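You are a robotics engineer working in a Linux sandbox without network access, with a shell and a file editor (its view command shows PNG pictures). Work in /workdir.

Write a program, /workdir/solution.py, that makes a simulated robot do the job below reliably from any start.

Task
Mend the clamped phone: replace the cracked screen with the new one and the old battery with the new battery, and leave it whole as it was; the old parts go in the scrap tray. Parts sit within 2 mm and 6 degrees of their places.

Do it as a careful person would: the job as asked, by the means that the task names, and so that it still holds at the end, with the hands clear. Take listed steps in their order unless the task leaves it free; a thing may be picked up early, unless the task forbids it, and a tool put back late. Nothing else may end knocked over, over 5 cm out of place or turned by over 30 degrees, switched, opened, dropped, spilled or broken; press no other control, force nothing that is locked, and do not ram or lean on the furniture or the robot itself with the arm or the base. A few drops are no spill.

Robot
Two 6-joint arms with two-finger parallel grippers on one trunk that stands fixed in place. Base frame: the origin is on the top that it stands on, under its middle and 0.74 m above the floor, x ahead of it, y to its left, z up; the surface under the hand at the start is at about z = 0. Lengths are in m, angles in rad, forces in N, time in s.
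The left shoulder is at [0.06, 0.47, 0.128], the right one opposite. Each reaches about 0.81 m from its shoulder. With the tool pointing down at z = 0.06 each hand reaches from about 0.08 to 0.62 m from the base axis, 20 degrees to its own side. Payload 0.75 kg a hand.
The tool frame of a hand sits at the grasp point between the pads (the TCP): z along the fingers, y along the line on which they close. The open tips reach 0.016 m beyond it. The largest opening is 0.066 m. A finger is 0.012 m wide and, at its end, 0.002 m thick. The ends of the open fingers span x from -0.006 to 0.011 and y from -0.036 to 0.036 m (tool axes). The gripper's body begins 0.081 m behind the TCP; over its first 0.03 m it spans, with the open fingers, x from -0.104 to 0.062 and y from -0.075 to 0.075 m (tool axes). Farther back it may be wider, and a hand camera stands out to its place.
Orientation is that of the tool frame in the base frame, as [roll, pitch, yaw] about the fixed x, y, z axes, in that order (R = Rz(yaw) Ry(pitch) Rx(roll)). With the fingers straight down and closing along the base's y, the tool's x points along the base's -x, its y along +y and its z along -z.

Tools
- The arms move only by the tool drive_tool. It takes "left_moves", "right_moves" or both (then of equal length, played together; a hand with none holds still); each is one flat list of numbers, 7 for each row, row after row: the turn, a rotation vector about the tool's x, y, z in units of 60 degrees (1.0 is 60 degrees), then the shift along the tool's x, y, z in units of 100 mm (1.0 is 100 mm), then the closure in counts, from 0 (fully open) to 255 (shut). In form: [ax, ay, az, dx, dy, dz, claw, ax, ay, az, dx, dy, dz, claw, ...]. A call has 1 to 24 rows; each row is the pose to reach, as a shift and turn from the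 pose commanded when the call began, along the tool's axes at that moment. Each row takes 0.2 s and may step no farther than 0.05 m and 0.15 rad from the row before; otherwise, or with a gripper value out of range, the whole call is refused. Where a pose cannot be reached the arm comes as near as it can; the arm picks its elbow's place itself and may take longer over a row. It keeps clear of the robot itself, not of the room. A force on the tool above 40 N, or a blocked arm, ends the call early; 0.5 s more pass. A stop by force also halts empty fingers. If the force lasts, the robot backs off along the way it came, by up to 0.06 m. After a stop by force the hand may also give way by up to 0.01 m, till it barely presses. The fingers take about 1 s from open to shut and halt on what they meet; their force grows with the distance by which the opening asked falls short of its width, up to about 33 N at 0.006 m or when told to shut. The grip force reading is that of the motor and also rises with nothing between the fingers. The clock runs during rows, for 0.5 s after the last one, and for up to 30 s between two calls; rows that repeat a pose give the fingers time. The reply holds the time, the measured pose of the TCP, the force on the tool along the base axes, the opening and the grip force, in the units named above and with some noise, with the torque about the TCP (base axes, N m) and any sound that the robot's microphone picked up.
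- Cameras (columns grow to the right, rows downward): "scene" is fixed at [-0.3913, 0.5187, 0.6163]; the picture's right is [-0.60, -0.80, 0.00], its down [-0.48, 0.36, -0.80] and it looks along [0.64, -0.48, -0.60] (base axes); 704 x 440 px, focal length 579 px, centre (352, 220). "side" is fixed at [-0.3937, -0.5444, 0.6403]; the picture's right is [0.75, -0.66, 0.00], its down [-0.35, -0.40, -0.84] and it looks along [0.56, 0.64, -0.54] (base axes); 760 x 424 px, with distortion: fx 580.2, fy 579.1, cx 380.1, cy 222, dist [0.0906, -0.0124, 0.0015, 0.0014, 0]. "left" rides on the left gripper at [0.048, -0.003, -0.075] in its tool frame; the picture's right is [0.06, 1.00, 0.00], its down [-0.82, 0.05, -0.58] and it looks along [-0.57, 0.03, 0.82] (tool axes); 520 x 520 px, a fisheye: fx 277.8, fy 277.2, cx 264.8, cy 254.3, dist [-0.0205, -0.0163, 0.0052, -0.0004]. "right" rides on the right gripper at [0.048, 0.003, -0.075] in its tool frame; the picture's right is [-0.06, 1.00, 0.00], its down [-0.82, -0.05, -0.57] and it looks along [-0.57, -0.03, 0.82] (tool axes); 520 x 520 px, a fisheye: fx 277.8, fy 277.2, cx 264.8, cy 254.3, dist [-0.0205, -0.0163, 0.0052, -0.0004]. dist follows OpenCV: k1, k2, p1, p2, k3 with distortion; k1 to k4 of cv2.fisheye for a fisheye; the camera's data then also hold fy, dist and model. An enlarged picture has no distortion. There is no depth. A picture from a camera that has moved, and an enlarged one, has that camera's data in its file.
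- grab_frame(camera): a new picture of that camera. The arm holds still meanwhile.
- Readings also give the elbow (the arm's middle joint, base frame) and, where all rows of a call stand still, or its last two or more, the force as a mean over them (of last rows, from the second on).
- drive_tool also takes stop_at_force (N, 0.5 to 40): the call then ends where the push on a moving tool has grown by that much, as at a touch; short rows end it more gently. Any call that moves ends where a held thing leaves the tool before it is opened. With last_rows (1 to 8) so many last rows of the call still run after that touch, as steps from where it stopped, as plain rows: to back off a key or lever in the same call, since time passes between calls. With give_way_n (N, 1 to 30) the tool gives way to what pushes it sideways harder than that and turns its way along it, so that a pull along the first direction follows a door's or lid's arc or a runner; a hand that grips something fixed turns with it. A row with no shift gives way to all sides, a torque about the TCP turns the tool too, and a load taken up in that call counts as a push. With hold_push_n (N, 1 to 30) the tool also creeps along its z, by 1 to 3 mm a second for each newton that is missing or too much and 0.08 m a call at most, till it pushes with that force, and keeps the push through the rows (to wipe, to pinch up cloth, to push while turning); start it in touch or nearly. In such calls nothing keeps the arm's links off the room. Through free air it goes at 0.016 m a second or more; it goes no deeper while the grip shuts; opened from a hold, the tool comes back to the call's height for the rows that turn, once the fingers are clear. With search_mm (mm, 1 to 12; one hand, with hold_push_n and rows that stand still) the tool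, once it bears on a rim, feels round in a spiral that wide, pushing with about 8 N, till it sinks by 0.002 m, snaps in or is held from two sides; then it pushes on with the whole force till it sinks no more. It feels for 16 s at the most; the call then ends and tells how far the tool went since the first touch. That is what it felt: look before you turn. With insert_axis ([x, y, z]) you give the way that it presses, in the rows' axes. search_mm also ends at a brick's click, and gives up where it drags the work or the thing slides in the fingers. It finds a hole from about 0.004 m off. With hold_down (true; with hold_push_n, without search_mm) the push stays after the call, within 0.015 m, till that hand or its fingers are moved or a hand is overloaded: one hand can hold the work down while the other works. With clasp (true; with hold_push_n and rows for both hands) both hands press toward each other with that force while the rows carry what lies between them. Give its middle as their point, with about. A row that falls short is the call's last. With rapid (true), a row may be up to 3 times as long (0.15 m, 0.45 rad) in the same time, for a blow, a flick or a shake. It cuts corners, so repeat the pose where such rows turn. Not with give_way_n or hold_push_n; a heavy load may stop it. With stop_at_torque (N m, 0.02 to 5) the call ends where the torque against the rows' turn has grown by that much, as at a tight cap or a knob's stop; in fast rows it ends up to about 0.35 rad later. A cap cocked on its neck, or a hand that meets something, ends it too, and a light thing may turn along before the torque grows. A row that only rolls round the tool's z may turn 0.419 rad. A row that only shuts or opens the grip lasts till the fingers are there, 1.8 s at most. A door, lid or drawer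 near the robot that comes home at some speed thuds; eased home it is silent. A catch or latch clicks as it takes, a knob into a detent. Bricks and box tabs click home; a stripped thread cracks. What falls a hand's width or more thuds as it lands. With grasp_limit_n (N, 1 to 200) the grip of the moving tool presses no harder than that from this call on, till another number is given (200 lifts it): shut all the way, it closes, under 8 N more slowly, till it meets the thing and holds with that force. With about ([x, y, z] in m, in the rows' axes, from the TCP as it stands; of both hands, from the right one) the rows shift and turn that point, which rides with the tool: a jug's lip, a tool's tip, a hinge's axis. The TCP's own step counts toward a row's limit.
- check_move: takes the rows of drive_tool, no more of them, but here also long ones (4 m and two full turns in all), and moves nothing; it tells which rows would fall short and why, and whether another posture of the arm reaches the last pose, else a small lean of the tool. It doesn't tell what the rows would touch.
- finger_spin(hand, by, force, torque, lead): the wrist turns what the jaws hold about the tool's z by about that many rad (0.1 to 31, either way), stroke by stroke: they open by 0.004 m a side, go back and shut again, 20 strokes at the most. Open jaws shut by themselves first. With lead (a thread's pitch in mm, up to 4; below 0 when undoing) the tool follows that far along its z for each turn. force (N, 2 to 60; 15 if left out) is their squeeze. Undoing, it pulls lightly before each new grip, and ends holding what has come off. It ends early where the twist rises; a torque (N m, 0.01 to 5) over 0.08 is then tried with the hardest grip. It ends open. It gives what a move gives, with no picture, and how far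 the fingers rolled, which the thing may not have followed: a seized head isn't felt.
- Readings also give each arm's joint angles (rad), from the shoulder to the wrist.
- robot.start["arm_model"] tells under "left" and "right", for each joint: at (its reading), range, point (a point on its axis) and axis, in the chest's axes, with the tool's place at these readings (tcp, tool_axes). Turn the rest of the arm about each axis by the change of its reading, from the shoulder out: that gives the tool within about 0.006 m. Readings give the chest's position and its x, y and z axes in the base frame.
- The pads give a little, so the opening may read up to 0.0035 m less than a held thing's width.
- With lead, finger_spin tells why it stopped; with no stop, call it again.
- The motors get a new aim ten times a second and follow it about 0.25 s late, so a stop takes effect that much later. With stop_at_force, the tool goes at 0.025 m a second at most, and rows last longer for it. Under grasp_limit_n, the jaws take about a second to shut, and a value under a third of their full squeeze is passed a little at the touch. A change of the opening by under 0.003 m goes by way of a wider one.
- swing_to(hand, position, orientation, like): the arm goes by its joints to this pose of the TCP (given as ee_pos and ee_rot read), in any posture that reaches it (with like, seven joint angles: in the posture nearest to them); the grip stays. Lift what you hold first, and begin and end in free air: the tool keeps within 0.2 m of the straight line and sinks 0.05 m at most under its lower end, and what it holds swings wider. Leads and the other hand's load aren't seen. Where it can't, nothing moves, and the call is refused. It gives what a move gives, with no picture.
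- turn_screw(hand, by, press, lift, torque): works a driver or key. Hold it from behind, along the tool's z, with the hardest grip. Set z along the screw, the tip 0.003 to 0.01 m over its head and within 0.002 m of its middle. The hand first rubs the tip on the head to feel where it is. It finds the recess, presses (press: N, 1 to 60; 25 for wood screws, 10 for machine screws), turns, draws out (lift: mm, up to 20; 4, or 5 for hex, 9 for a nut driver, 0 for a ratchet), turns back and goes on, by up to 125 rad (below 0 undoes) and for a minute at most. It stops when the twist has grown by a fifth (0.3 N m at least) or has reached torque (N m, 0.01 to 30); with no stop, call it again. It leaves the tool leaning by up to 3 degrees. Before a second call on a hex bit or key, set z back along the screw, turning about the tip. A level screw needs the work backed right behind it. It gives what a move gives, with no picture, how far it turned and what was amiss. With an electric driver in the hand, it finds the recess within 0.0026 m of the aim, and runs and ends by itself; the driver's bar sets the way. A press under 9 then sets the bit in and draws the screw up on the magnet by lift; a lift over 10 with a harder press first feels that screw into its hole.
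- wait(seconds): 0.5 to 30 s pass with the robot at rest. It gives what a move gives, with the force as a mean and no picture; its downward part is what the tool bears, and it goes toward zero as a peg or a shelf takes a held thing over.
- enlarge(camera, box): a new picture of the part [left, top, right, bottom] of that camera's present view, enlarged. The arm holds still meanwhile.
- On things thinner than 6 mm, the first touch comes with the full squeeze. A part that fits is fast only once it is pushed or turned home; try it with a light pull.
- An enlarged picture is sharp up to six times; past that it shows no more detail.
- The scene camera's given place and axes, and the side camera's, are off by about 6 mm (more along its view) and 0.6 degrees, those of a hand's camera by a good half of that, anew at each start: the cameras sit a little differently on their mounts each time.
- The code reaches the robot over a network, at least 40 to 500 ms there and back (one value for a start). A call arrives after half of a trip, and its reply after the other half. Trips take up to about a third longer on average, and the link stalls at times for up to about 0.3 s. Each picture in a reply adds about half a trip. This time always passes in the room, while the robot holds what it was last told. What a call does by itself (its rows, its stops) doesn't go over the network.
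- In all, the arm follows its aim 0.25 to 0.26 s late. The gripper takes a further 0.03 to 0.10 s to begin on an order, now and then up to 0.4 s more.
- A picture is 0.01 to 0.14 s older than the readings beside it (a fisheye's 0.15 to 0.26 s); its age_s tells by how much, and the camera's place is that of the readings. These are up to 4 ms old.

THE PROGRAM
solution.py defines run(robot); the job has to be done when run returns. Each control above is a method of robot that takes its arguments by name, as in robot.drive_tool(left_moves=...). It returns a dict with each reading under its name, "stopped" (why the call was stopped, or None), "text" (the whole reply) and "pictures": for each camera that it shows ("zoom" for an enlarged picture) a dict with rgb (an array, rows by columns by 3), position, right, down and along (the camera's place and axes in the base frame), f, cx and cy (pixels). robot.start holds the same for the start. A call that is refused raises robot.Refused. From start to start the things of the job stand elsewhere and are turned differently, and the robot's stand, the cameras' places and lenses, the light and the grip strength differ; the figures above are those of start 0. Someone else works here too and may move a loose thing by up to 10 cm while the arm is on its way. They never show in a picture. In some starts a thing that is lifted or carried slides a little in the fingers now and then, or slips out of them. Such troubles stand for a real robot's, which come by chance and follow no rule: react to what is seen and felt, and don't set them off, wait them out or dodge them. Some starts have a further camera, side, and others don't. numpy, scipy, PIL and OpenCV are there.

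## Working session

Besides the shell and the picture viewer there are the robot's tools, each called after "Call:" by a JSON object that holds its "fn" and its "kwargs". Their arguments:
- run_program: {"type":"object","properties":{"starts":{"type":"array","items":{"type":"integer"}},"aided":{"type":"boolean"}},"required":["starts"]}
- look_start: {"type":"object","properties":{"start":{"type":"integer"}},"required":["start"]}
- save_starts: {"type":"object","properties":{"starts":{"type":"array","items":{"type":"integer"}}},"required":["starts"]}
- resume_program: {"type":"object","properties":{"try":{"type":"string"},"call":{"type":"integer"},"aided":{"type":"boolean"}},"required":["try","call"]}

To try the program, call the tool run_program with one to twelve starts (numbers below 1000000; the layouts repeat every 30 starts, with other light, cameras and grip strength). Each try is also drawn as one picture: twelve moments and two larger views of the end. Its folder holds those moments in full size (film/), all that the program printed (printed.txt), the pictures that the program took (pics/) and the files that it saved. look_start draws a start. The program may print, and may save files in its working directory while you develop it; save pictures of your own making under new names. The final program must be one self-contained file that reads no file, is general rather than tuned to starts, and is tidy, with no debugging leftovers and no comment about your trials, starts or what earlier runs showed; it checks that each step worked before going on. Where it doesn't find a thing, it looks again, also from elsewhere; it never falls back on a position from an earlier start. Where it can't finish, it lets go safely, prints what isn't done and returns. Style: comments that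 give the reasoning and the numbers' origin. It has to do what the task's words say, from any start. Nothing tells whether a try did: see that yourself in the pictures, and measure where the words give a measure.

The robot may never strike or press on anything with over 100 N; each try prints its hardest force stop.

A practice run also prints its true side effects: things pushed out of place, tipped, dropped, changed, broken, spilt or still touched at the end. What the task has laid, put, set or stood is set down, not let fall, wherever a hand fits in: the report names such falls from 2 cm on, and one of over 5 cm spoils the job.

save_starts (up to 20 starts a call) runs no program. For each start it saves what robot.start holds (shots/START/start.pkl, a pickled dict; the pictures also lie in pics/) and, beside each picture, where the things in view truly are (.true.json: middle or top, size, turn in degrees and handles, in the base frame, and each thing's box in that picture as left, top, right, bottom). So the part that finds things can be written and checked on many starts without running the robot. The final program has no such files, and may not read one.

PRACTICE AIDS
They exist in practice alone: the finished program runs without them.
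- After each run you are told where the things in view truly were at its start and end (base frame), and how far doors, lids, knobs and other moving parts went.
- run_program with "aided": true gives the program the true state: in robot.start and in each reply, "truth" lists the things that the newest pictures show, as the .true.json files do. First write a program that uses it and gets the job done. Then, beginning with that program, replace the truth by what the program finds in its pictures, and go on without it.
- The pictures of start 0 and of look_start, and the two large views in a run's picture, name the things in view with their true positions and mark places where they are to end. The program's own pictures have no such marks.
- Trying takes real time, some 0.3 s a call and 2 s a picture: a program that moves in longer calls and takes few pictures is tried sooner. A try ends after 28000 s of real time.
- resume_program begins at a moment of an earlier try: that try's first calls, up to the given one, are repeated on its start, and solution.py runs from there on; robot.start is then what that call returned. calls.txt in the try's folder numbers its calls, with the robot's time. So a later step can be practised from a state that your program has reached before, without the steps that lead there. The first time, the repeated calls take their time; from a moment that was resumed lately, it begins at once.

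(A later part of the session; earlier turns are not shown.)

```bash
cd /workdir; cat src/4_hand.py
```

```text
# -------------------------------------------------------------------------------------------- arms
# The joints are waist, shoulder, elbow, forearm, wrist and roll. Each is a spring toward its command:
# it sags under the arm's weight, and stops short by its friction on whichever side it comes from.
# The figures were measured by moving each joint to and fro with the tool pointing down.

TURNING = [0, 1, 3, 4, 5, 6]  # their places among the seven readings
STIFFNESS = np.array([43, 265, 227, 10.4, 37, 10.4])  # N m / rad
SAG = np.array([[0, 4.3, -9, 0.7, -0.9, 0.4], [0, -52, 0, 0, 0, 0]]) / 1000  # rad, and rad per m of reach
FRICTION = np.array([[4.0, -3.6, 6.4, 2.0, 1.4, 4.0], [0, 33, 0, 0, 0, 0]]) / 1000
LEAST_STEP = np.array([0.8, 0.5, 0.7, 2.0, 1.0, 3.0]) / 1000  # about 0.3 mm at the tips; finer ones only scatter
STILL = np.zeros(6, int)
EASY_REACH = 565  # pointing down at the bench, the arm is stretched straight at 590 mm from its shoulder
OUTWARD = pointing_down(np.pi)  # the camera looks away from the robot


class Chain:
    """An arm's links, from the robot's own model of them, ending in the tip frame."""

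    def __init__(self, start, side):
        model = {key: np.array(value, float) for key, value in start["arm_model"][side].items()}
        chest = pose_of(1000 * np.array(start["chest position"]), rotation_from(start["chest axes"]))
        self.zero, self.limits = model["at"][TURNING], model["range"][TURNING]
        self.points = carry(chest, 1000 * model["point"][TURNING])
        self.axes = unit(model["axis"][TURNING] @ chest[:3, :3].T)
        self.tip = chest @ pose_of(1000 * model["tcp"], rotation_from(model["tool_axes"])) @ TCP_TO_TIP

    def forward(self, joints):
        """The tip's pose, and its shift and turn per rad of each joint."""
        pose, axes, points = np.eye(4), [], []
        for axis, point, rotation in zip(self.axes, self.points, turn(self.axes * (joints - self.zero)[:, None])):
            axes.append(pose[:3, :3] @ axis)
            points.append(carry(pose, point))
            pose = pose @ pose_of(point - rotation @ point, rotation)
        pose = pose @ self.tip
        return pose, np.vstack([np.cross(axes, pose[:3, 3] - points).T, np.transpose(axes)])

    def backward(self, pose, joints):
        """The joint angles, near the given ones, that put the tip at the pose."""
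        for _ in range(40):
            now, slopes = self.forward(joints)
            step = np.linalg.solve(slopes, np.r_[(pose - now)[:3, 3], turn_vector(pose[:3, :3] @ now[:3, :3].T)])
            if abs(step).max() < 1e-6:
                return joints + step
            joints = joints + step * min(1, 0.3 / abs(step).max())
        raise Trouble("a place is out of the arm's reach")


class Ear:
    """Listens to the phone's catches, which snap as they take and pop as they let go."""

    snapped = False

    def hear(self, reply):
        heard = str(reply.get("heard", ""))
        self.snapped = (self.snapped or "snap" in heard or "click" in heard) and "pop" not in heard


class Hand:
    """An arm with its gripper and camera. Poses are those of the tip frame, as they truly are."""

    def __init__(self, robot, side, ear):
        self.robot, self.side, self.ear = robot, side, ear
        self.chain = Chain(robot.start, side)
        self.errors = np.zeros(6)  # the true joint angles minus those read
        self.shortfall = np.zeros((3, 6))  # what each joint needs beyond FRICTION, by its way (0, 1, -1)
        self.claw = 0
        # What the fingers hold, by which grasp, its pose in the tip frame, and where the tip was when they took it.
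        self.part, self.grasp, self.hold, self.taken_at = None, None, None, None
        self.corrected_at = None
        self.read(robot.start)
        self.command = self.joints
        self.mount = inverse(self.tip) @ camera_pose(robot.start["pictures"][side])

    def read(self, reply):
        tcp = pose_of(1000 * np.array(reply[self.side + "_ee_pos"]),
                      Rotation.from_euler("xyz", reply[self.side + "_ee_rot"]).as_matrix())
        # The tool's pose is given more finely than the joint angles, so they are worked out from it.
        self.joints = self.chain.backward(tcp @ TCP_TO_TIP, np.array(reply[self.side + "_joint angles"])[TURNING])
        self.opening = 1000 * reply[self.side + "_opening"]
        self.ear.hear(reply)
        return reply

    def check_hold(self):
        if self.part and self.opening < self.grasp.width - 6:
            part, self.part = self.part, None
            part.pose, part.lost = self.tip @ self.hold, True
            raise Trouble(f"the {part.name} has left the fingers")

    @property
    def tip(self):
        return self.chain.forward(self.joints + self.errors)[0]

    def reach(self, places):
        """How far over the bench the places are from the shoulder."""
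        return np.linalg.norm(np.asarray(places)[..., :2] - self.chain.points[0, :2], axis=-1)

    def room(self, pose):
        """How far the gripper at this pose stays from the robot's mast (33 mm in radius) and the arm's turret (60)."""
        body = carry(pose, GRIPPER_BODY)[:, :2]
        return min(np.linalg.norm(body, axis=1).min() - 33, self.reach(body).min() - 60)

    def viewpoint(self, place, aside=0.0):
        """The pose for a look from this place: within easy reach, clear of the robot, swung aside by the waist."""
        shoulder = self.chain.points[0] * (1, 1, 0)
        reach = min(self.reach(place), EASY_REACH - 0.3 * place[2])
        out = turn(aside / reach * UP) @ unit((place - shoulder) * (1, 1, 0))
        poses = [pose_of(shoulder + reach * out + (ahead, 0, place[2]), OUTWARD) for ahead in range(200, -1, -10)]
        return list(takewhile(lambda pose: self.room(pose) > 40, poses))[-1]

    def joints_for(self, pose):
        """The readings that the arm will give at this pose."""
        joints = self.chain.backward(pose, self.joints + self.errors) - self.errors
        joints[5] = (joints[5] + np.pi) % (2 * np.pi) - np.pi
        if np.any(joints < self.chain.limits[:, 0] + 0.02) or np.any(joints > self.chain.limits[:, 1] - 0.02):
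            raise Trouble("a place is beyond the range of the arm's joints")
        return joints

    def command_for(self, joints, way):
        """The command that brings each joint to rest at its angle when it moves the given way."""
        reach = np.array([1, abs(self.chain.forward(joints)[1][2, 1]) / 1000])
        return joints + reach @ SAG + way * (reach @ FRICTION) + self.shortfall[way, range(6)]

    def tcp_at(self, joints):
        return self.chain.forward(joints)[0] @ inverse(TCP_TO_TIP)

    def swing(self, command):
        """Give the joints this command outright."""
        tcp = self.tcp_at(command)
        self.read(self.robot.swing_to(
            hand=self.side, position=(tcp[:3, 3] / 1000).tolist(), like=np.insert(command, 2, 0).tolist(),
            orientation=Rotation.from_matrix(tcp[:3, :3]).as_euler("xyz").tolist()))
        self.command = command

    def drive(self, commands, stride=45):
        """Go through these commands in rows of at most stride mm and 0.13 rad."""
        rows = [self.command]
        for command in commands:
            change = offset(self.tcp_at(command), self.tcp_at(rows[-1]))
            count = int(max(np.linalg.norm(change[:3]) / stride, np.linalg.norm(change[3:]) / 0.13)) + 1
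            rows.extend(np.linspace(rows[-1], command, count + 1)[1:])
        for first in range(1, len(rows), 24):
            moves = []
            for row in rows[first:first + 24]:
                change = offset(self.tcp_at(row), self.tcp_at(rows[first - 1]))
                moves += [*(change[3:] * 3 / np.pi).tolist(), *(change[:3] / 100).tolist(), self.claw]
            reply = self.read(self.robot.drive_tool(**{self.side + "_moves": moves}))
            self.command = rows[first:first + 24][-1]
            if reply["stopped"]:
                self.relax()  # meanwhile the fingers close if they are empty
            self.check_hold()
            if reply["stopped"]:
                raise Trouble(reply["stopped"])

    def arrive(self, commands, joints):
        """Drive, give the joints time to follow, and then slacken their springs, or they would creep on."""
        self.drive(commands + 3 * commands[-1:] + [self.command_for(joints, STILL)])

    def relax(self):
        """Stay here without pushing on anything."""
        self.swing(self.command_for(self.joints, STILL))

    def step(self, goal):
        """A short move to the goal. Gives the way each joint went and by how much it fell short."""
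        wanted = self.joints_for(goal)
        way = way_of(wanted - self.joints)
        self.arrive([self.command_for(np.where(way, wanted, self.joints), way)], wanted)
        return way, wanted - self.joints

    def is_at(self, goal, half, tolerance):
        """Whether a rectangle around the tip is within tolerance of the goal: across, along and up."""
        along, across, up, roll, pitch, yaw = abs(offset(self.tip, goal))
        misses = across + yaw * half[1], along + yaw * half[0], up + roll * half[0] + pitch * half[1]
        return np.all(np.array(misses) <= tolerance)

    def settle(self, goal, half, tolerance):
        """Step through free air till the goal is met; a step lands within about 0.5 mm."""
        for _ in range(10):
            if self.is_at(goal, half, tolerance):
                return
            way, short = self.step(goal)
            self.shortfall[way, range(6)] += 0.15 * abs(way) * np.clip(short, -0.006, 0.006)
            self.shortfall = np.clip(self.shortfall, -0.005, 0.005)  # any more is an obstacle, not friction

    def touch_down(self, goal, half, tolerance):
        """Step to a goal where something may be met; the arm is so soft that 1 mm too deep is 1 N."""
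        for _ in range(3):
            self.step(goal)
            if self.is_at(goal, half, tolerance):
                return

    def yaw_to(self, goal):
        """The turn about the vertical to the goal, the way round that the waist and roll joints allow."""
        return self.chain.forward(self.joints)[1][5, [0, 5]] @ (self.joints_for(goal) - self.joints)[[0, 5]]

    def glide(self, goal, stride=22):
        """Move along a straight line, stride mm a row."""
        start, yaw = self.tip, self.yaw_to(goal)
        lean = turn_vector(turn(-yaw * UP) @ goal[:3, :3] @ start[:3, :3].T)
        shift = (goal - start)[:3, 3]
        count = int(max(np.linalg.norm(shift) / stride, (abs(yaw) + np.linalg.norm(lean)) / 0.1)) + 1
        joints, commands = self.joints, []
        for share in np.arange(1, count + 1) / count:
            pose = pose_of(start[:3, 3] + share * shift, turn(share * yaw * UP) @ turn(share * lean) @ start[:3, :3])
            before, joints = joints, self.chain.backward(pose, joints + self.errors) - self.errors
            commands.append(self.command_for(joints, way_of(count * (joints - before))))
        self.arrive(commands, joints)

    def push(self, force):
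        """Bear straight down with this force (N).

        A command straight below the tool would also push sideways, as the joints differ in stiffness;
        so each joint's spring is wound up by just the torque that the force needs of it.
        """
        torque = -force * self.chain.forward(self.joints)[1][2] / 1000
        way = np.sign(torque).astype(int) * (0, 1, 1, 0, 0, 0)
        self.drive(3 * [self.command_for(self.joints, way) + torque / STIFFNESS], stride=4)

    def open_to(self, width):
        self.claw = int(round(255 * max(0, 1 - width / FULL_OPENING)))
        self.drive([self.command] * 2)

    def snap(self):
        """A picture from the arm at rest; it is older than the readings, and at times the joints creep on."""
        for _ in range(5):
            before = self.tip
            self.read(self.robot.wait(seconds=0.5))
            self.check_hold()
            if np.linalg.norm((self.tip - before)[:3, 3]) < 0.2:
                break
        return self.robot.grab_frame(camera=self.side)["pictures"][self.side]

    def look(self, focus=None):
        """A whole view and, where that shows more, an enlarged one of the points in focus."""
        whole = self.snap()
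        views = [View(whole, self.tip @ self.mount)]
        if focus is not None:
            pixels = views[0].project(focus)
            box = np.clip(np.r_[pixels.min(axis=0), pixels.max(axis=0)], 0, len(whole["rgb"]) - 1).astype(int)
            if 30 < min(box[2:] - box[:2]) and max(box[2:] - box[:2]) < 330:
                zoom = self.robot.enlarge(camera=self.side, box=box.tolist())["pictures"]["zoom"]
                views.append(View(zoom, views[0].pose @ inverse(camera_pose(whole)) @ camera_pose(zoom)))
        for view in views:
            view.blank_fingers(self.tip, self.opening)
        return views

    def find_fingers(self):
        """Find how the camera sits to the open fingers, which is off by a few mm from what is given."""
        view, shape = View(self.snap(), self.tip @ self.mount), fingers(FULL_OPENING)
        starts = [slide(view, shape, self.tip @ pose_of(depth * UP), 10) for depth in (-5, 0, 5)]
        poses = [fit([view], shape, start, start, (4, 0.005), (12, 8, 6, 4, 3, 2)) for start in starts]
        scores = [agreement([view], shape, pose) for pose in poses]
        if max(scores) > 0.88:
            self.mount = inverse(poses[np.argmax(scores)]) @ view.pose
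        return max(scores) > 0.88

    def correct(self, change, views):
        """Take in that the hand, with its views, is truly at change times its believed pose."""
        self.errors = self.chain.backward(change @ self.tip, self.joints + self.errors) - self.joints
        self.corrected_at = self.joints
        for view in views:
            view.pose = change @ view.pose

    def doubt(self):
        """How far off the tip may be, in shift and turn: little while the arm stands as it did when corrected."""
        if self.corrected_at is not None and abs(self.joints - self.corrected_at).max() < 0.2:
            return 0.5, 0.005
        return 2, 0.015


def way_of(change):
    return np.where(abs(change) > LEAST_STEP, np.sign(change), 0).astype(int)
```

```bash
cd /workdir; sed -n 1,270p src/5_job.py
```

```text
# --------------------------------------------------------------------------------------------- job

CRUISE = 42  # the fingertips' height on the way: 13 mm over the phone, yet no long fall for a part that slips
FOUND = 0.65  # true finds agree by 0.75 or more, false ones by 0.55 at most
RESTS = {"right": (280, -340, 180), "left": (280, 340, 180)}
# From 200 mm up a camera sees a strip of bench 220 mm deep and 600 mm wide; these strips overlap.
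CLOSE_LOOKS = [(30, 0, 110), (0, 50, 140), (60, -50, 140), (-20, -30, 110)]
LOOKOUTS = {"right": [(280, -90, 200), (400, -60, 200), (170, -190, 200)],
            "left": [(300, 210, 200), (190, 190, 200), (410, 210, 200), (90, 210, 200), (190, 20, 200)]}


class Job:
    def __init__(self, robot):
        self.ear = Ear()
        self.right, self.left = self.hands = Hand(robot, "right", self.ear), Hand(robot, "left", self.ear)
        self.clamp = Thing("clamp", clamp_shapes(), (40, 98), symmetric=True)
        self.tray = tray()
        self.close_looks = cycle(CLOSE_LOOKS)
        self.old_screen, self.new_screen = screen("cracked screen", False), screen("new screen", True)
        self.old_battery, self.new_battery = battery("old battery", False), battery("new battery", True)
        self.coil, self.bracket = coil(), bracket()
        self.parts = [self.old_screen, self.new_screen, self.old_battery, self.new_battery, self.coil, self.bracket]

    def steps(self):
        return [
            ("find the phone, the tray and the spares", self.survey),
            ("scrap the cracked screen", lambda: self.scrap(self.old_screen)),
            ("look inside the phone", self.look_inside),
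            ("take out the coil plate", lambda: self.park(self.coil)),
            ("take out the bracket", lambda: self.park(self.bracket)),
            ("scrap the old battery", lambda: self.scrap(self.old_battery)),
            ("put in the new battery", lambda: self.install(self.new_battery)),
            ("put back the bracket", lambda: self.install(self.bracket)),
            ("put back the coil plate", lambda: self.install(self.coil)),
            ("put on the new screen", lambda: self.install(self.new_screen)),
            ("see that the old parts are still in the tray", self.check_tray),
        ]

    # ----------------------------------------------------------------------------------- moving

    def travel(self, hand, goal):
        """Take the hand to a goal at cruising height or above, with the other hand out of its way."""
        self.rest(self.other(hand))
        self.cruise(hand, goal)

    def nearer(self, pose):
        return min(self.hands, key=lambda hand: hand.reach(pose[:3, 3]))

    def other(self, hand):
        return self.left if hand is self.right else self.right

    def view_from(self, hand, place, aside=0.0):
        self.travel(hand, hand.viewpoint(np.array(place, float), aside))
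        return self.look(hand)[0]

    def rest(self, hand):
        goal = pose_of(RESTS[hand.side], OUTWARD)
        if apart(hand.tip, goal) > 30:
            self.cruise(hand, goal)

    def cruise(self, hand, goal):
        if hand.tip[2, 3] < CRUISE - 3:
            hand.glide(at_height(hand.tip, CRUISE))
        if abs(hand.yaw_to(goal)) > 0.5:
            # Turning, the gripper sweeps 130 mm around it. That is clear of the robot's mast from
            # x = 190 on, and of whatever stands behind the boards up to 60 mm beyond the clamp.
            place = (hand.tip + goal)[:3, 3] / 2
            place[0] = np.clip(place[0], 190, 250 if self.clamp.pose is None else self.clamp.pose[0, 3] + 60)
            joints = hand.chain.backward(pose_of(place, hand.tip[:3, :3]), hand.joints + hand.errors)
            for roll in (hand.joints[5], hand.joints_for(goal)[5]):
                joints[5] = roll + hand.errors[5]
                hand.glide(hand.chain.forward(joints)[0])
        hand.glide(goal)

    def steer(self, hand, part, goal, half, tolerance):
        """Go to a goal that depends on what is seen, till a look from there confirms it."""
        for _ in range(5):
            hand.settle(goal(), half, np.array(tolerance))
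            self.sight(hand, part)
            if hand.is_at(goal(), half, 1.3 * np.array(tolerance)):
                return
        raise Trouble(f"the hand would not line up with the {part.name}")

    # ----------------------------------------------------------------------------------- seeing

    def others(self, thing):
        return [other for other in (self.clamp, self.tray, *self.parts) if other is not thing and not other.lost]

    def look(self, hand, focus=None):
        """Take pictures; where they show the clamp, put the hand's readings right by it."""
        if hand.part:
            hand.part.pose = hand.tip @ hand.hold
        views = hand.look(focus.corners(14) if focus else None)
        if self.clamp.fixed and apart(hand.tip, self.clamp.pose) < 80 + hand.tip[2, 3] / 2:
            seen, score = follow(views, self.clamp, self.clamp.pose, hand.doubt(), self.others(self.clamp))
            if score > 0.55:
                hand.correct(self.clamp.pose @ inverse(seen), views)
        if hand.part:
            hand.part.pose = hand.tip @ hand.hold
        return views

    def sight(self, hand, thing, spread=(3, 0.02)):
        """Measure a thing that is about where it is believed to be."""
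        views = self.look(hand, thing)
        if thing.fixed:
            return
        if thing is hand.part:
            if not hand.grasp.square:
                return
            spread = (0.5, 3, 1.5, 0.04, 0.02, 0.01)  # it can slide and swing between the pads, but no more
        pose, score = follow(views, thing, thing.pose, spread, self.others(thing))
        thing.lost = score < 0.5
        if thing.lost:
            raise Trouble(f"the {thing.name} is not where it was")
        thing.pose = pose
        if thing is hand.part:
            hand.hold = inverse(hand.tip) @ pose

    def find(self, thing, hand):
        """Search for a lost thing: from close by if it has been seen before, then from every lookout."""
        if thing.lost and thing.pose is not None:
            self.search_near(thing, thing.pose)
        for each in (hand, self.other(hand)):
            for place in LOOKOUTS[each.side]:
                if thing.lost:
                    view = self.view_from(each, place)
                    pose, score = search(view, thing, np.r_[view.pose[:2, 3] + (30, 0), thing.top], 240, self.others(thing))
                    if score > FOUND and thing.pose is None:
                        thing.pose, thing.lost = pose, False
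                    elif score > FOUND:
                        self.search_near(thing, pose)  # its last place is given up only for a sure find
        if thing.lost:
            raise Trouble(f"the {thing.name} is nowhere to be seen")

    def search_near(self, thing, pose):
        """Look around a pose from three sides, and from others next time, since reflections hide edges."""
        hand, last = self.nearer(pose), pose[:2, 3]
        views = [self.view_from(hand, (np.clip(last[0], 60, 390) + ahead, last[1] + aside, height))
                 for ahead, aside, height in islice(self.close_looks, 3)]
        heights = [thing.top] + [17, 28] * isinstance(thing, Part)  # it may lean on the phone or lie on it
        pose, score = search_jointly(views, thing, last, 130, heights, self.others(thing))
        if score > 0.58:
            thing.pose, thing.lost = pose, False

    def survey(self):
        for hand in self.hands:
            hand.relax()
        for hand in self.hands:
            places = iter(LOOKOUTS[hand.side])
            while not hand.find_fingers():
                place = next(places, None)
                if place is None:
                    raise Trouble(f"the {hand.side} camera doesn't show its fingers")
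                self.travel(hand, hand.viewpoint(np.array(place, float)))
        if not self.clamp.fixed:
            self.clamp.lost = True
            self.find(self.clamp, self.right)
            self.square_up(self.left)
            self.right.correct(self.clamp.pose @ inverse(self.clamp_from(self.right)), [])
            self.clamp.fixed = True
            self.take_as_seated(self.old_screen)
        self.find(self.tray, self.right)
        self.find(self.new_battery, self.left)
        self.find(self.new_screen, self.left)

    def take_as_seated(self, part):
        part.pose, part.fixed, part.lost = self.clamp.pose @ part.seat, True, False
        self.ear.snapped = False

    def clamp_from(self, hand, aside=0.0):
        """The clamp's pose as this hand, unaware of its errors, sees it from 130 mm up."""
        self.travel(hand, hand.viewpoint(self.clamp.pose[:3, 3] * (1, 1, 0) + (28, 0, 130), aside))
        pose, score = search(hand.look()[0], self.clamp, self.clamp.pose[:3, 3] * (1, 1, 0), 60)
        if score < FOUND:
            raise Trouble(f"the {hand.side} hand doesn't see the clamp")
        return facing(pose, np.eye(4))

    def square_up(self, hand):
        """Fix the clamp's pose on the bench; from here on it is the mark that both hands go by.

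        The camera's heading is read several degrees off, but the hand's path is read truly; so the
        clamp's heading comes from one move of the hand, as read and as seen against the clamp.
        """
        read, seen = [], []
        for aside in (45, -45):
            pose = self.clamp_from(hand, aside)
            read.append(hand.tip[:3, 3])
            seen.append(carry(inverse(pose), read[-1]))
        angles = [np.arctan2(*(last - first)[1::-1]) for first, last in (read, seen)]
        rotation = turn((angles[0] - angles[1]) * UP)
        self.clamp.pose = at_height(pose_of(np.mean(read, axis=0) - rotation @ np.mean(seen, axis=0), rotation), 0)
        hand.correct(self.clamp.pose @ inverse(pose), [])

    def look_inside(self):
        """Tell the open phone's ends apart."""
        hand, inside = self.nearer(self.clamp.pose), Thing("inside", inside_shapes())
        view = self.view_from(hand, self.clamp.pose[:3, 3] + (35, 0, 70))
        ways = self.clamp.pose, half_turned(self.clamp.pose)
        scores = [agreement([view], inside, pose) for pose in ways]
        if max(scores) < min(scores) + 0.2:
            raise Trouble("the phone's inside doesn't show which end is which")
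        self.clamp.pose = ways[np.argmax(scores)]
        self.clamp.shapes += inside.shapes
        for part in (self.coil, self.bracket, self.old_battery):
            self.take_as_seated(part)

    def free_spot(self, part):
        """A pose on the bench near the clamp where the part and the fingers meet nothing else."""
        hand, half, cell = self.nearer(part.pose), (240, 240), 4
        extent = np.max([abs(shape.points[:, :2]).max(axis=0) for shape in part.shapes], axis=0)
        footprint = np.ones(2 * ((extent + (17, 10)) // cell).astype(int)[::-1] + 1, np.uint8)  # with the fingers
        grasps = [grasp.pose for grasp in part.square_grasps() if grasp.pose[1, 3] == 0]
        for back, aside in ((20, 0), (110, 0), (60, 130), (60, -130)):
            view = self.view_from(hand, self.clamp.pose[:3, 3] + (-back, aside, 200))
            plan, seen = view.plan(self.clamp.pose, half, cell)
            # Shade changes the bench's colour by a tenth; a board is lighter by a third.
            bare = seen & (abs(plan / np.median(plan[seen], axis=0) - 1).max(axis=2) < 0.17)
            fits = cv2.erode(bare.astype(np.uint8), footprint, borderValue=0)
            room = cell * cv2.distanceTransform(fits, cv2.DIST_L2, 5)
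            best = np.inf, None
            for place, spare in zip(grid(half, cell)[::3, ::3].reshape(-1, 3), room[::3, ::3].ravel()):
                if spare > 0:
                    spot = self.clamp.pose @ pose_of(place + part.thickness * UP)
                    cost = min(self.strain(hand, spot @ grasp) for grasp in grasps)
                    best = min(best, (cost + apart(spot, part.pose) / 50 - min(spare, 20) / 5, spot), key=cost_of)
            if best[0] < 20:
                return best[1]
        raise Trouble(f"the bench has no room for the {part.name}")

    # --------------------------------------------------------------------------------- handling

    def strain(self, hand, pose):
        """What it costs the hand to stand at the pose: a long reach, a twisted wrist, the mast close by."""
        try:
            roll = abs(hand.joints_for(pose)[5])
        except Trouble:
            return np.inf
        reach = hand.reach(pose[:3, 3])
        return (reach / 100 + max(0, reach - EASY_REACH) / 3 + roll + 100 * max(0, roll - 2.85)
                + max(0, 25 - hand.room(pose)))

    def choose_grasp(self, part, targets):
        """The hand and the grasp that serve best both where the part lies and at one of the targets."""
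        options = []
        for grasp in part.grasps():
            depth = part.free_depth(grasp, self.others(part))
            cost = (np.linalg.norm(grasp.pose[:2, 3]) / 4 + (0 if grasp.square else 15 + grasp.rise / 3)
                    + 3 * (part.bite - depth) + 20 * (depth < FIRM_DEPTH) + 20 * sum(map(grasp.is_like, part.failed)))
            options += [(cost, hand, grasp) for hand in self.hands]
        best = np.inf, None, None
        for cost, hand, grasp in sorted(options, key=cost_of):
            if cost < best[0]:
                cost += self.strain(hand, part.pose @ grasp.pose)
                if grasp.square:
                    cost += min(self.strain(hand, target @ grasp.pose) for target in targets)
                best = min(best, (cost, hand, grasp), key=cost_of)
        if best[1] is None:
            raise Trouble(f"no hand can take the {part.name} where it lies")
        return best[1:]

    def approach(self, part, targets):
        """Bring an open hand over the part; gives the hand and the grasp that are best after a close look."""
        for looks, spread in enumerate(((4, 0.04), (2, 0.02), (2, 0.02))):
            hand, grasp = self.choose_grasp(part, targets)
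            goal = at_height(part.pose @ grasp.pose, max(CRUISE, part.pose[2, 3] + 25))
            if looks and hand.is_at(goal, (20, 20), 15) and abs(hand.opening - grasp.opening) < 1.5:
                break
            part.lost = not part.fixed  # till it is seen there
```

```bash
cd /workdir; sed -n 270,530p src/5_job.py
```

```text
            part.lost = not part.fixed  # till it is seen there
            self.travel(hand, goal)
            hand.open_to(grasp.opening)
            self.sight(hand, part, spread)
        return hand, grasp

    def shove(self, part):
        """Push a part that lies against the clamp along its length, if that helps; gives whether it was done."""
        start, shift = part.best_shove(self.others(part))
        if start is None or part.pose[2, 3] > 20:  # on the phone it would be pushed against the other parts
            return False
        hand, start = min(product(self.hands, (start, half_turned(start))), key=lambda pair: self.strain(*pair))
        self.travel(hand, at_height(start, CRUISE))
        self.sight(hand, part)
        hand.open_to(0)
        part.lost, part.failed = True, []
        hand.glide(raised(start, 8), stride=8)
        hand.touch_down(start, (2, 5), (2, 2, 1))
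        hand.glide(pose_of(shift + 6 * unit(shift)) @ start, stride=3)  # the first 6 mm close the gap
        hand.glide(raised(pose_of(shift) @ start, 8), stride=4)
        return True

    def straddle(self, hand, part, grasp):
        """Lower the open fingers around the part."""
        def goal(height):
            return part.pose @ grasp.pose @ pose_of(-height * UP)

        tips = grasp.width / 2, 5
        hand.glide(goal(grasp.rise + 8))
        self.sight(hand, part)
        self.steer(hand, part, lambda: goal(grasp.rise + 3), tips, (0.7, 1.2, 1.0))
        if not part.fixed:
            part.failed.append(grasp)  # till it has worked
        for _ in range(2):
            hand.touch_down(goal(-part.bite), tips, (1.5, 2, 0.6))
            self.sight(hand, part)
            depth = offset(hand.tip, goal(0))[2]
            if abs(depth - part.bite) < 0.7:
                break
        # Where the tips have landed on what the part lies on, the depth is seen as 2.7 to 3.7 mm.
        # A slanting hand lands on one finger, and if it bears down it sinks as that finger closes its 3 mm.
        gain = np.clip(part.bite - depth, 0, 3 * abs(goal(0)[2, 1]))
        if not 2.2 - gain < depth < part.bite + 0.9:
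            raise Trouble(f"the fingertips are {depth:.1f} mm down the sides of the {part.name}")
        if gain > 0.6:
            hand.push(2)

    def grip(self, hand, part, grasp):
        """Close the fingers on the part and draw it out from under whatever overhangs it."""
        depth = part.free_depth(grasp, self.others(part))
        # Down to -4 mm the way is clear enough for a gentle try.
        if (depth < 1.5 or any(map(grasp.is_like, part.failed))) and self.shove(part) or depth < -4:
            part.lost = True
            raise Trouble(f"the fingers had no room beside the {part.name}")
        self.straddle(hand, part, grasp)
        way_out, part.fixed = part.way_out(self.others(part)), False
        hand.open_to(0)
        if not -4 < hand.opening - grasp.width < 1 + grasp.rise / 2:  # the pads give by up to 3.5 mm
            part.lost = True
            raise Trouble(f"the fingers closed to {hand.opening:.1f} mm on the {part.name}")
        if grasp.square:  # the pads have centred the part and turned it square to themselves
            miss = offset(part.pose @ grasp.pose, hand.tip) * (1, 0, 1, 1, 1, 0)
            hand.hold = nudged(np.eye(4), miss) @ inverse(grasp.pose)
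        else:  # it is carried as if it lay level on its lowest corner
            hand.hold = inverse(hand.tip) @ at_height(level(part.pose), part.corners()[:, 2].min())
        hand.part, hand.grasp, hand.taken_at = part, grasp, pose_of(way_out) @ hand.tip
        if way_out.any():
            hand.glide(raised(hand.taken_at, 1), stride=2)

    def lift(self, hand, targets):
        """Raise what the hand has gripped and level it; gives the target that the hand reaches best."""
        part = hand.part
        hand.glide(self.over(hand, level(hand.tip @ hand.hold), 3), stride=3)
        if hand.tip[2, 3] < CRUISE - 8:
            raise Trouble(f"the {part.name} does not come up")
        part.failed = []
        self.sight(hand, part)
        return min(targets, key=lambda target: self.strain(hand, target @ inverse(hand.hold)))

    def over(self, hand, target, extra=0):
        """The hand's pose that has its part at cruising height over the target."""
        return at_height(target, CRUISE + hand.part.bite + extra) @ inverse(hand.hold)

    def fetch(self, part, targets):
        """Pick the part up squarely, so that it can be laid at one of the targets; gives the hand and that target."""
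        hand, grasp = self.approach(part, targets)
        if not grasp.square:
            self.park(part)
            hand, grasp = self.approach(part, targets)
        if not grasp.square:
            raise Trouble(f"the {part.name} can't be taken squarely")
        self.grip(hand, part, grasp)
        return hand, self.lift(hand, targets)

    def let_go(self, hand):
        """Open the fingers where they are and draw them up."""
        part, hand.part = hand.part, None
        part.pose, part.lost = hand.tip @ hand.hold, not hand.grasp.square
        hand.open_to(hand.grasp.opening if hand.grasp.square else FULL_OPENING)
        hand.glide(at_height(hand.tip, CRUISE + 8), stride=8)

    def set_down(self, hand, target):
        part = hand.part
        self.travel(hand, self.over(hand, target))
        self.sight(hand, part)
        hand.glide(raised(target, 6) @ inverse(hand.hold), stride=8)
        hand.touch_down(raised(target, -0.5) @ inverse(hand.hold), part.half, (3, 3, 3))
        self.let_go(hand)
        if part.lost:
            self.find(part, hand)
        else:
            self.sight(hand, part)

    def lay_in(self, part):
        """Bring the part to its seat in the phone."""
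        seat = self.clamp.pose @ part.seat
        hand, seat = self.fetch(part, (seat, half_turned(seat)) if part.symmetric else (seat,))

        def goal(height):
            return raised(seat, height) @ inverse(hand.hold)

        # From right above, a held screen hides the clamp; so the hand takes its bearings from beside it.
        for aside in (40, 0) if part is self.new_screen else (0,):
            self.travel(hand, pose_of((-aside, 0, 0)) @ self.over(hand, seat))
            self.sight(hand, part)
        self.steer(hand, part, lambda: goal(part.hover + 3), part.half, (1.5, 1.5, 2.5))
        self.steer(hand, part, lambda: goal(part.hover), part.half, (0.5, 0.5, 1.2))
        # Any move may land a mm or two aside, so the last one is checked too. The fingers open while
        # they still bear down, as that keeps the part between its guides.
        for _ in range(4):
            hand.step(goal(0))
            if self.ear.snapped or hand.is_at(goal(0), part.half, (0.9, 0.9, 2.5)):
                hand.push(3)
                if self.ear.snapped or hand.is_at(goal(0), part.half, (1.1, 1.1, 2.5)):
                    break
        self.let_go(hand)
        self.sight(hand, part)
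        if part.clicks and not self.ear.snapped and self.off_seat(part) < 2.5:
            self.press(hand, part)

    def press(self, hand, part):
        """Press the part with the shut fingertips, harder step by step, till its catch takes."""
        top = pose_of(part.pose[:3, 3], hand.tip[:3, :3])
        hand.open_to(0)
        self.look(hand, part)
        hand.glide(raised(top, 3), stride=8)
        hand.touch_down(top, (2, 5), (2, 2, 1))
        for force in (4, 8, 12, 16):
            if not self.ear.snapped:
                hand.push(force)
        hand.relax()
        hand.glide(at_height(hand.tip, CRUISE + 8), stride=8)
        hand.open_to(hand.grasp.opening)
        self.sight(hand, part)

    # ------------------------------------------------------------------------------------ steps
    # Each step begins from whatever an earlier attempt has left, and ends by checking its result.

    def in_tray(self, part):
        """Whether all of the part is inside the tray's rim and below it."""
        corners = carry(inverse(self.tray.pose), part.corners())
        return np.all(abs(corners[:, :2]) < self.tray.half + 3) and corners[:, 2].mean() < 0

    def off_seat(self, part):
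        """How far the part's worst corner is from its place in the phone."""
        seat = self.clamp.pose @ part.seat
        corners = carry(inverse(facing(seat, part.pose) if part.symmetric else seat), part.corners())
        return np.linalg.norm(corners - carry(inverse(part.pose), part.corners()), axis=1).max()

    def scrap(self, part):
        def targets():
            aside = -21 if part is self.old_screen else 35  # side by side, with a finger's room between
            pose = facing(self.tray.pose, np.eye(4)) @ pose_of((aside, 0, part.thickness - 20))
            return pose, half_turned(pose)

        self.find(self.tray, self.right)
        self.find(part, self.right)
        if not self.in_tray(part):
            hand, target = self.fetch(part, targets())
            # From 55 mm farther back the camera sees the tray's near corners past the part.
            self.travel(hand, self.over(hand, target, 3) @ pose_of((55, 0, 0)))
            self.sight(hand, self.tray, (4, 0.02))
            self.set_down(hand, facing(targets()[0], target))
        if not self.in_tray(part):
            raise Trouble(f"the {part.name} is not inside the tray")

    def check_tray(self):
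        for part in (self.old_screen, self.old_battery):
            self.scrap(part)
            self.travel(self.right, self.right.viewpoint(part.pose[:3, 3] + (30, 0, 70)))
            self.sight(self.right, part, (4, 0.04))

    def park(self, part):
        self.find(part, self.right)
        spot = self.free_spot(part)
        targets = spot, half_turned(spot)
        hand, grasp = self.approach(part, targets)
        self.grip(hand, part, grasp)
        self.set_down(hand, self.lift(hand, targets))

    def install(self, part):
        def is_home():
            if part.clicks:
                return self.ear.snapped and self.off_seat(part) < 2.5
            return self.off_seat(part) < 1.5

        self.find(part, self.left)
        if not is_home():
            self.lay_in(part)
        if not is_home():
            silence = " and has not clicked" * (part.clicks and not self.ear.snapped)
            raise Trouble(f"the {part.name} lies {self.off_seat(part):.1f} mm off its place{silence}")
        self.take_as_seated(part)

    def recover(self):
        """After a trouble: put back what is still held, free the fingers and lift them."""
        for hand in self.hands:
            hand.relax()
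            if hand.part:
                part = hand.part
                self.cruise(hand, at_height(hand.taken_at, CRUISE))
                hand.glide(raised(hand.taken_at, 2), stride=8)
                self.let_go(hand)
                part.lost = True
            elif hand.tip[2, 3] < CRUISE - 3:
                hand.open_to(hand.opening + 6)
                hand.glide(at_height(hand.tip, CRUISE + 8), stride=8)
            hand.open_to(FULL_OPENING)


def attempt(robot, job, step):
    """Try a step till it works, eight times at most; gives whether it did."""
    for _ in range(8):
        try:
            step()
            return True
        except (Trouble, robot.Refused) as trouble:
            print(f"Trying again: {trouble}.")
        for _ in range(3):
            try:
                job.recover()
                break
            except (Trouble, robot.Refused) as trouble:
                print(f"While clearing up: {trouble}.")
    return False


def run(robot):
    job = Job(robot)
    steps = job.steps()
    while steps and attempt(robot, job, steps[0][1]):
        steps.pop(0)
    attempt(robot, job, lambda: [job.rest(hand) for hand in job.hands])
    print("Not done: " + "; ".join(name for name, _ in steps) + "." if steps else "The phone is mended.")
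```

```bash
cd /workdir; cat dev/hooks.py; cat dev/build.sh; cat dev/brief.sh; cat dev/log.sh; cat dev/drop.py
```

```text
# ======================================================================== DEV HOOKS (not in the final)
import pickle, traceback, time as _time
np.set_printoptions(precision=2, suppress=True, linewidth=190)
DEV = dict(calls=0, time=0, truth={}, pics=0, log=[], last=None)
def say(*a):
    with open('dev.txt', 'a') as f: print('[%3d %5.1f]' % (DEV['calls'], DEV['time']), *a, file=f)
    if a[0].startswith(('STOPPED', 'END')): print(DEV['calls'], *a)
def deg(e): return '%s %s' % (np.round(e[:3], 2), np.round(np.degrees(e[3:]), 1))
class Spy:
    def __init__(s, robot): s._r = robot; s.start = robot.start; s.Refused = robot.Refused
    def __getattr__(s, name):
        def call(**kw):
            r = getattr(s._r, name)(**kw); DEV['calls'] += 1; DEV['time'] = r.get('time_s', DEV['time'])
            if 'right_ee_pos' in r: DEV['last'] = r
            for t in r.get('truth', []) or []:
                if 'centre' in t: DEV['truth'][t['name']] = t
            if r.get('heard'): say('HEARD', r['heard'])
            if r.get('stopped'): say('STOPPED', r['stopped'])
            DEV['log'].append((DEV['calls'], name, kw, {k: v for k, v in r.items() if k not in ('pictures', 'text', 'truth')}))
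            return r
        return call
def draw_dev(view, thing, pose, covers):
    im = np.ascontiguousarray((255 * view.light[:, :, ::-1] ** (0.7 / 2.2) * np.where(view.clear, 1, .75)[..., None]).astype(np.uint8))
    if pose is not None:
        e = Edges(view, thing, pose, covers).seek(2)
        for a, m, w in zip(e.pixels, e.misses(pose), e.strength):
            cv2.circle(im, tuple(int(round(v * 16)) for v in a), 14, (0, 255, 0) if abs(m) < 1.2 and w > .2 else (0, 0, 255), -1, cv2.LINE_AA, 4)
    return im
SIGHTS = []
def TRUE_NAME(thing): return {'bracket': 'connector bracket'}.get(thing.name, thing.name)
_vi, _vb = View.__init__, View.blank_fingers
def _view_init(self, picture, pose): _vi(self, picture, pose); self.key = (list(picture['position']), picture['f'], picture['cx'], float(picture['rgb'][::16, ::16].sum())); self.blank = None
def _view_blank(self, tip, opening): _vb(self, tip, opening); self.blank = (inverse(self.pose) @ tip, opening)
View.__init__, View.blank_fingers = _view_init, _view_blank
def record(kind, views, thing, expected, pose, score, covers):
    SIGHTS.append(dict(kind=kind, call=DEV['calls'], name=thing.name, poses=[v.pose.copy() for v in views], keys=[v.key for v in views], blanks=[v.blank for v in views], args=DEV.get('args'), inside=len(JOB.clamp.shapes) > len(clamp_shapes()), expected=expected, pose=pose, score=score, covers=[(c.name, c.pose.copy()) for c in covers], shapes=len(thing.shapes), truth=DEV['truth'].get(TRUE_NAME(thing))))
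    if OPT.get('draw', 1) and (score < OPT.get('draw_below', 2)):
        cv2.imwrite('o%04d_%s.jpg' % (DEV['calls'], thing.name.replace(' ', '_')), np.hstack([draw_dev(v, thing, pose, covers) for v in views]))
_follow = follow
def follow(views, thing, expected, spread, covers=()):
    DEV['args'] = spread
    pose, score = _follow(views, thing, expected, spread, covers)
    say('   follow %-14s %.2f' % (thing.name, score), 'moved', deg(offset(pose, expected)), ('in clamp ' + deg(offset(pose, JOB.clamp.pose))) if thing is not JOB.clamp and JOB.clamp.pose is not None else '')
    record('follow', views, thing, expected, pose, score, covers)
    return pose, score
_search = search
def search(view, thing, place, radius, covers=()):
    DEV['args'] = (place, radius)
    pose, score = _search(view, thing, place, radius, covers)
    say('   search %-14s %.2f' % (thing.name, score), None if pose is None else (pose[:3, 3].round(1), round(np.degrees(heading(pose)), 1), round(np.degrees(tilt(pose)), 1)), DEV['truth'].get(TRUE_NAME(thing), {}).get('centre'))
    record('search', [view], thing, None, pose, score, covers)
    return pose, score
_jointly = search_jointly
def search_jointly(views, thing, *a):
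    pose, score = _jointly(views, thing, *a)
    say('   JOINT  %-14s %.2f' % (thing.name, score), None if pose is None else (pose[:3, 3].round(1), round(np.degrees(heading(pose)), 1), round(np.degrees(tilt(pose)), 1)), [DEV['truth'].get(TRUE_NAME(thing), {}).get(k) for k in ('centre', 'yaw', 'tilt')])
    return pose, score
def wrap(cls, name, after):
    old = getattr(cls, name)
    def new(self, *a, **kw):
        c = DEV['calls']; out = old(self, *a, **kw); after(self, DEV['calls'] - c, out, *a, **kw); return out
    setattr(cls, name, new)
def force(h): return DEV['last'][h.side + '_contact_force']
wrap(Hand, 'settle', lambda h, n, out, goal, *a: n and say('  settle', h.side, n, deg(offset(h.tip, goal))))
wrap(Hand, 'touch_down', lambda h, n, out, goal, *a: say('  touch', h.side, n, deg(offset(h.tip, goal))))
wrap(Hand, 'glide', lambda h, n, out, goal, *a, **k: say('  glide', h.side, goal[:3, 3].round(0), 'j6 %.2f' % h.joints[5], deg(offset(h.tip, goal))))
wrap(Hand, 'push', lambda h, n, out, f, *g: say('  push', f, 'tip', deg(offset(h.tip, JOB.clamp.pose))[:24], force(h), h.opening))
wrap(Hand, 'open_to', lambda h, n, out, w: say('  open', h.side, w, '->', round(h.opening, 1), DEV['last'][h.side + '_grasp_force']))
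wrap(Hand, 'find_fingers', lambda h, n, out: say('  fingers', h.side, out, h.mount[:3, 3].round(1)))
wrap(Job, 'choose_grasp', lambda j, n, out, part, *a: say(' grasp', part.name, out[0].side, 'square' if out[1].square else 'UPRIGHT', 'at %s width %.1f rise %.1f depth %.1f' % (out[1].pose[:2, 3].round(), out[1].width, out[1].rise, part.free_depth(out[1], j.others(part)))))
wrap(Job, 'sight', lambda j, n, out, hand, thing, *a: thing is hand.part and say('   hold', deg(offset(hand.hold, inverse(hand.grasp.pose)))))
wrap(Hand, 'step', lambda h, n, out, goal: OPT.get('steps') and say('    step', deg(offset(h.tip, goal))))
wrap(Part, 'best_shove', lambda j, n, out, o: say('  SHOVE', out[0] is not None and (out[0][:3, 3].round(), out[1].round())))
wrap(Part, 'way_out', lambda j, n, out, o: out.any() and say('  WAYOUT', out))
wrap(Job, 'off_seat', lambda j, n, out, part: say('   off_seat %.2f' % out))
def things(job): return [job.clamp, job.tray] + job.parts
def state(job):
    return dict(calls=DEV['calls'], start={k: v for k, v in job.right.robot.start.items()}, things={t.name: {k: v for k, v in t.__dict__.items() if k in ('pose', 'top', 'lost', 'fixed')} for t in things(job)}, inside=len(job.clamp.shapes) > len(clamp_shapes()),
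                job={k: v for k, v in job.__dict__.items() if isinstance(v, (dict, int, float, str, set))},
                hands={h.side: dict({k: v for k, v in h.__dict__.items() if k not in ('robot', 'chain', 'part', 'ear', 'grasp')}, part=h.part and h.part.name) for h in job.hands})
def restore(spy, file):
    S = pickle.load(open(file, 'rb')); now = spy.start; spy.start = S['start']; job = Job(spy); DEV['calls'] = S['calls']; DEV['last'] = now
    named = {t.name: t for t in things(job)}
    for n, d in S['things'].items(): named[n].lost = d['pose'] is None; named[n].__dict__.update(d); named[n].fixed = d.get('fixed', d.get('seated') or n == 'clamp')
    if S['inside']: job.clamp.shapes += inside_shapes()
    job.__dict__.update(S['job'])
    for h in job.hands:
        d = S['hands'][h.side]; h.__dict__.update(d); h.part = named.get(d['part'])
    return job
_steps = Job.steps
def steps(self):
    out = []
    for k, (name, step) in enumerate(_steps(self)):
        if k < OPT.get('first', 0) or k > OPT.get('last', 99): continue
        def go(k=k, name=name, step=step):
            DEV['step'] = k; say('==== STEP', k, name); pickle.dump(state(self), open('state%d_%d.pkl' % (k, DEV['calls']), 'wb'))
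            try: step()
            except Trouble as t: say('!!!! TROUBLE', t); raise
            say('   errors', [(h.errors * 1e3).round(0) for h in self.hands], 'shortfall', [(h.shortfall[1:] * 1e3).round(1).tolist() for h in self.hands])
        out.append((name, go))
    return out
Job.steps = steps
_run, _Job = run, Job
def run(robot):
    global JOB, Job
    spy = Spy(robot); t0 = _time.process_time()
    if OPT.get('auto'):
        import glob, os, re
        def distance(file):
            S = pickle.load(open(file, 'rb'))
            return sum(abs(S['hands'][k]['joints'] - np.array(spy.start[k + '_joint angles'])[TURNING]).sum() for k in ('left', 'right'))
        OPT['state'] = min(('/workdir/runs/%s.pkl' % n for n in OPT['auto']), key=distance)
        OPT['first'] = int(re.search(r'state(\d+)_', OPT['state']).group(1)); OPT['first'] = OPT['from99'] if OPT['first'] == 99 else OPT['first']; OPT['last'] = OPT['first'] + OPT.get('more', 0)
        print(OPT['state'], distance(OPT['state']))
    JOB = restore(spy, OPT['state']) if OPT.get('state') else _Job(spy)
    Job = lambda robot: JOB
    try: (OPT.get('main') or _run)(spy)
    except Exception as e: print('CRASH', repr(e), [f.name for f in traceback.extract_tb(e.__traceback__)][2:]); say('CRASH', traceback.format_exc())
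    finally:
        pickle.dump(dict(log=DEV['log'], sights=SIGHTS), open('log.pkl', 'wb')); pickle.dump(state(JOB), open('state99_%d.pkl' % DEV['calls'], 'wb'))
        say('END cpu %.0f' % (_time.process_time() - t0))
#!/bin/sh
# build.sh            -> the final solution.py
# build.sh 'OPT dict' [extra.py] -> solution.py with dev hooks
cd /workdir; cat src/*.py > solution.py
if [ -n "$1" ]; then cat dev/hooks.py >> solution.py; echo "OPT = dict($1)" >> solution.py; [ -n "$2" ] && cat "$2" >> solution.py; fi
python3 -c "compile(open('solution.py').read(),'solution.py','exec')"
#!/bin/sh
# brief.sh RUN : per start, the sounds, troubles, holds, seats
for d in /workdir/runs/$1*; do echo "== $(basename $d)"; grep -h 'FORCED\|JOINT\|HEARD\|TROUBLE\|off_seat\|STEP\|CRASH' $d/dev.txt | sed 's/^\[ *\([0-9]*\) *[0-9.]*\] */\1:/; s/==== STEP \([0-9]\).*/\n S\1/; s/HEARD //; s/off_seat /o/; s/!!!! TROUBLE/!!/' | tr '\n' ' ' | sed 's/[0-9]*:  S/ | S/g'; echo; done
#!/bin/sh
# log.sh RUN [from-call] [to-call]
f=$(ls -d /workdir/runs/$1/dev.txt /workdir/runs/$1*/dev.txt 2>/dev/null | head -1)
[ -f /workdir/runs/$1/dev.txt ] && f=/workdir/runs/$1/dev.txt
grep '^\[' $f | sed 's/np.float64//g; s/array//g; s/  */ /g; s/\[ /[/g; s/ \]/]/g; s/\.\([] ]\)/\1/g' | awk -v a=${2:-0} -v b=${3:-99999} '{c=substr($1,2)+0; if (c>=a && c<=b) print}'

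# ---- forced drops (dev only)
import random
_spy_get = Spy.__getattr__
DROPS = dict(count={}, rng=None)
def _dropping(s, name):
    call = _spy_get(s, name)
    if name != 'drive_tool': return call
    def drive(**kw):
        (key, moves), = [(k, v) for k, v in kw.items() if k.endswith('_moves')]
        hand = JOB.left if key.startswith('left') else JOB.right
        if DROPS['rng'] is None: DROPS['rng'] = random.Random(int(1e4 * s.start['left_ee_pos'][0]) + OPT.get('seed', 0))
        rows = np.reshape(moves, (-1, 7)).copy(); rng = DROPS['rng']
        if hand.part and np.linalg.norm(rows[-1, 3:5]) > 0.3 and rows[0, 6] == 255:
            tag = (DEV.get('step'), hand.part.name)
            tcp = hand.tcp_at(hand.command)
            places = carry(inverse(JOB.clamp.pose) @ tcp, 100 * rows[:-4, 3:6])
            near = [k for k, p in enumerate(places) if abs(p[0]) < 75 and abs(p[1]) < 190]
            if DROPS['count'].get(tag, 0) < OPT.get('drops', 1) and near:
                DROPS['count'][tag] = DROPS['count'].get(tag, 0) + 1
                k = rng.choice(near)
                # stop at a random point of that row, and open there
                rows = rows[:k + 1]; before = rows[-2] if k else np.r_[np.zeros(6), 255]
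                rows[-1, :6] = before[:6] + rng.random() * (rows[-1, :6] - before[:6])
                last = rows[-1].copy(); last[6] = int(255 * max(0, 1 - (hand.grasp.opening + 8) / 66))
                if k and rng.random() < 0.7:  # on the move
                    last[:6] += rows[-2, :6] - (rows[-3, :6] if k > 1 else 0)
                rows = np.vstack([rows, last, last, last])[:24]
                flat = rows.ravel().tolist()
                for i in range(6, len(flat), 7): flat[i] = int(flat[i])
                call(**{key: flat})
                r = dict(call(**{key: [0, 0, 0, 0, 0, -0.1, int(last[6])] * 2 + [0, 0, 0, 0, 0, -0.1, 255] * 3})); r['stopped'] = 'forced drop'
                say('FORCED', hand.part.name, places[k].round())
                return r
        return call(**kw)
    return drive
Spy.__getattr__ = _dropping
_search_near = Job.search_near
def search_near(self, thing, pose):
    if OPT.get('extra') and DEV.get('seen_drop') != sum(DROPS['count'].values()):
        DEV['seen_drop'] = sum(DROPS['count'].values()); last = thing.pose[:2, 3]
        for ahead, aside, height in OPT['extra']:
            view = self.view_from(self.nearer(thing.pose), (np.clip(last[0] + ahead, 60, 420), last[1] + aside, height))
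            DEV['args'] = thing.pose.copy(); record('extra', [view], thing, thing.pose, None, 2, self.others(thing))
        t = DEV['truth'].get(thing.name if thing.name != 'bracket' else 'connector bracket', {})
        say('FELL', thing.name, t.get('centre') and (1000 * np.array(t['centre']) - np.array(PHONE())).round(), t.get('yaw'), t.get('tilt'))
    _search_near(self, thing, pose)
Job.search_near = search_near
def PHONE():
    p = JOB.clamp.pose[:3, 3]
    return [193 + 50 * round((p[0] - 193) / 50), 10 + 50 * round((p[1] - 10) / 50), 0]
```

```bash
cd /workdir; cp -r src dev/src_048; dev/build.sh 'draw=1,draw_below=0.7'
```

```text
(no output)
```

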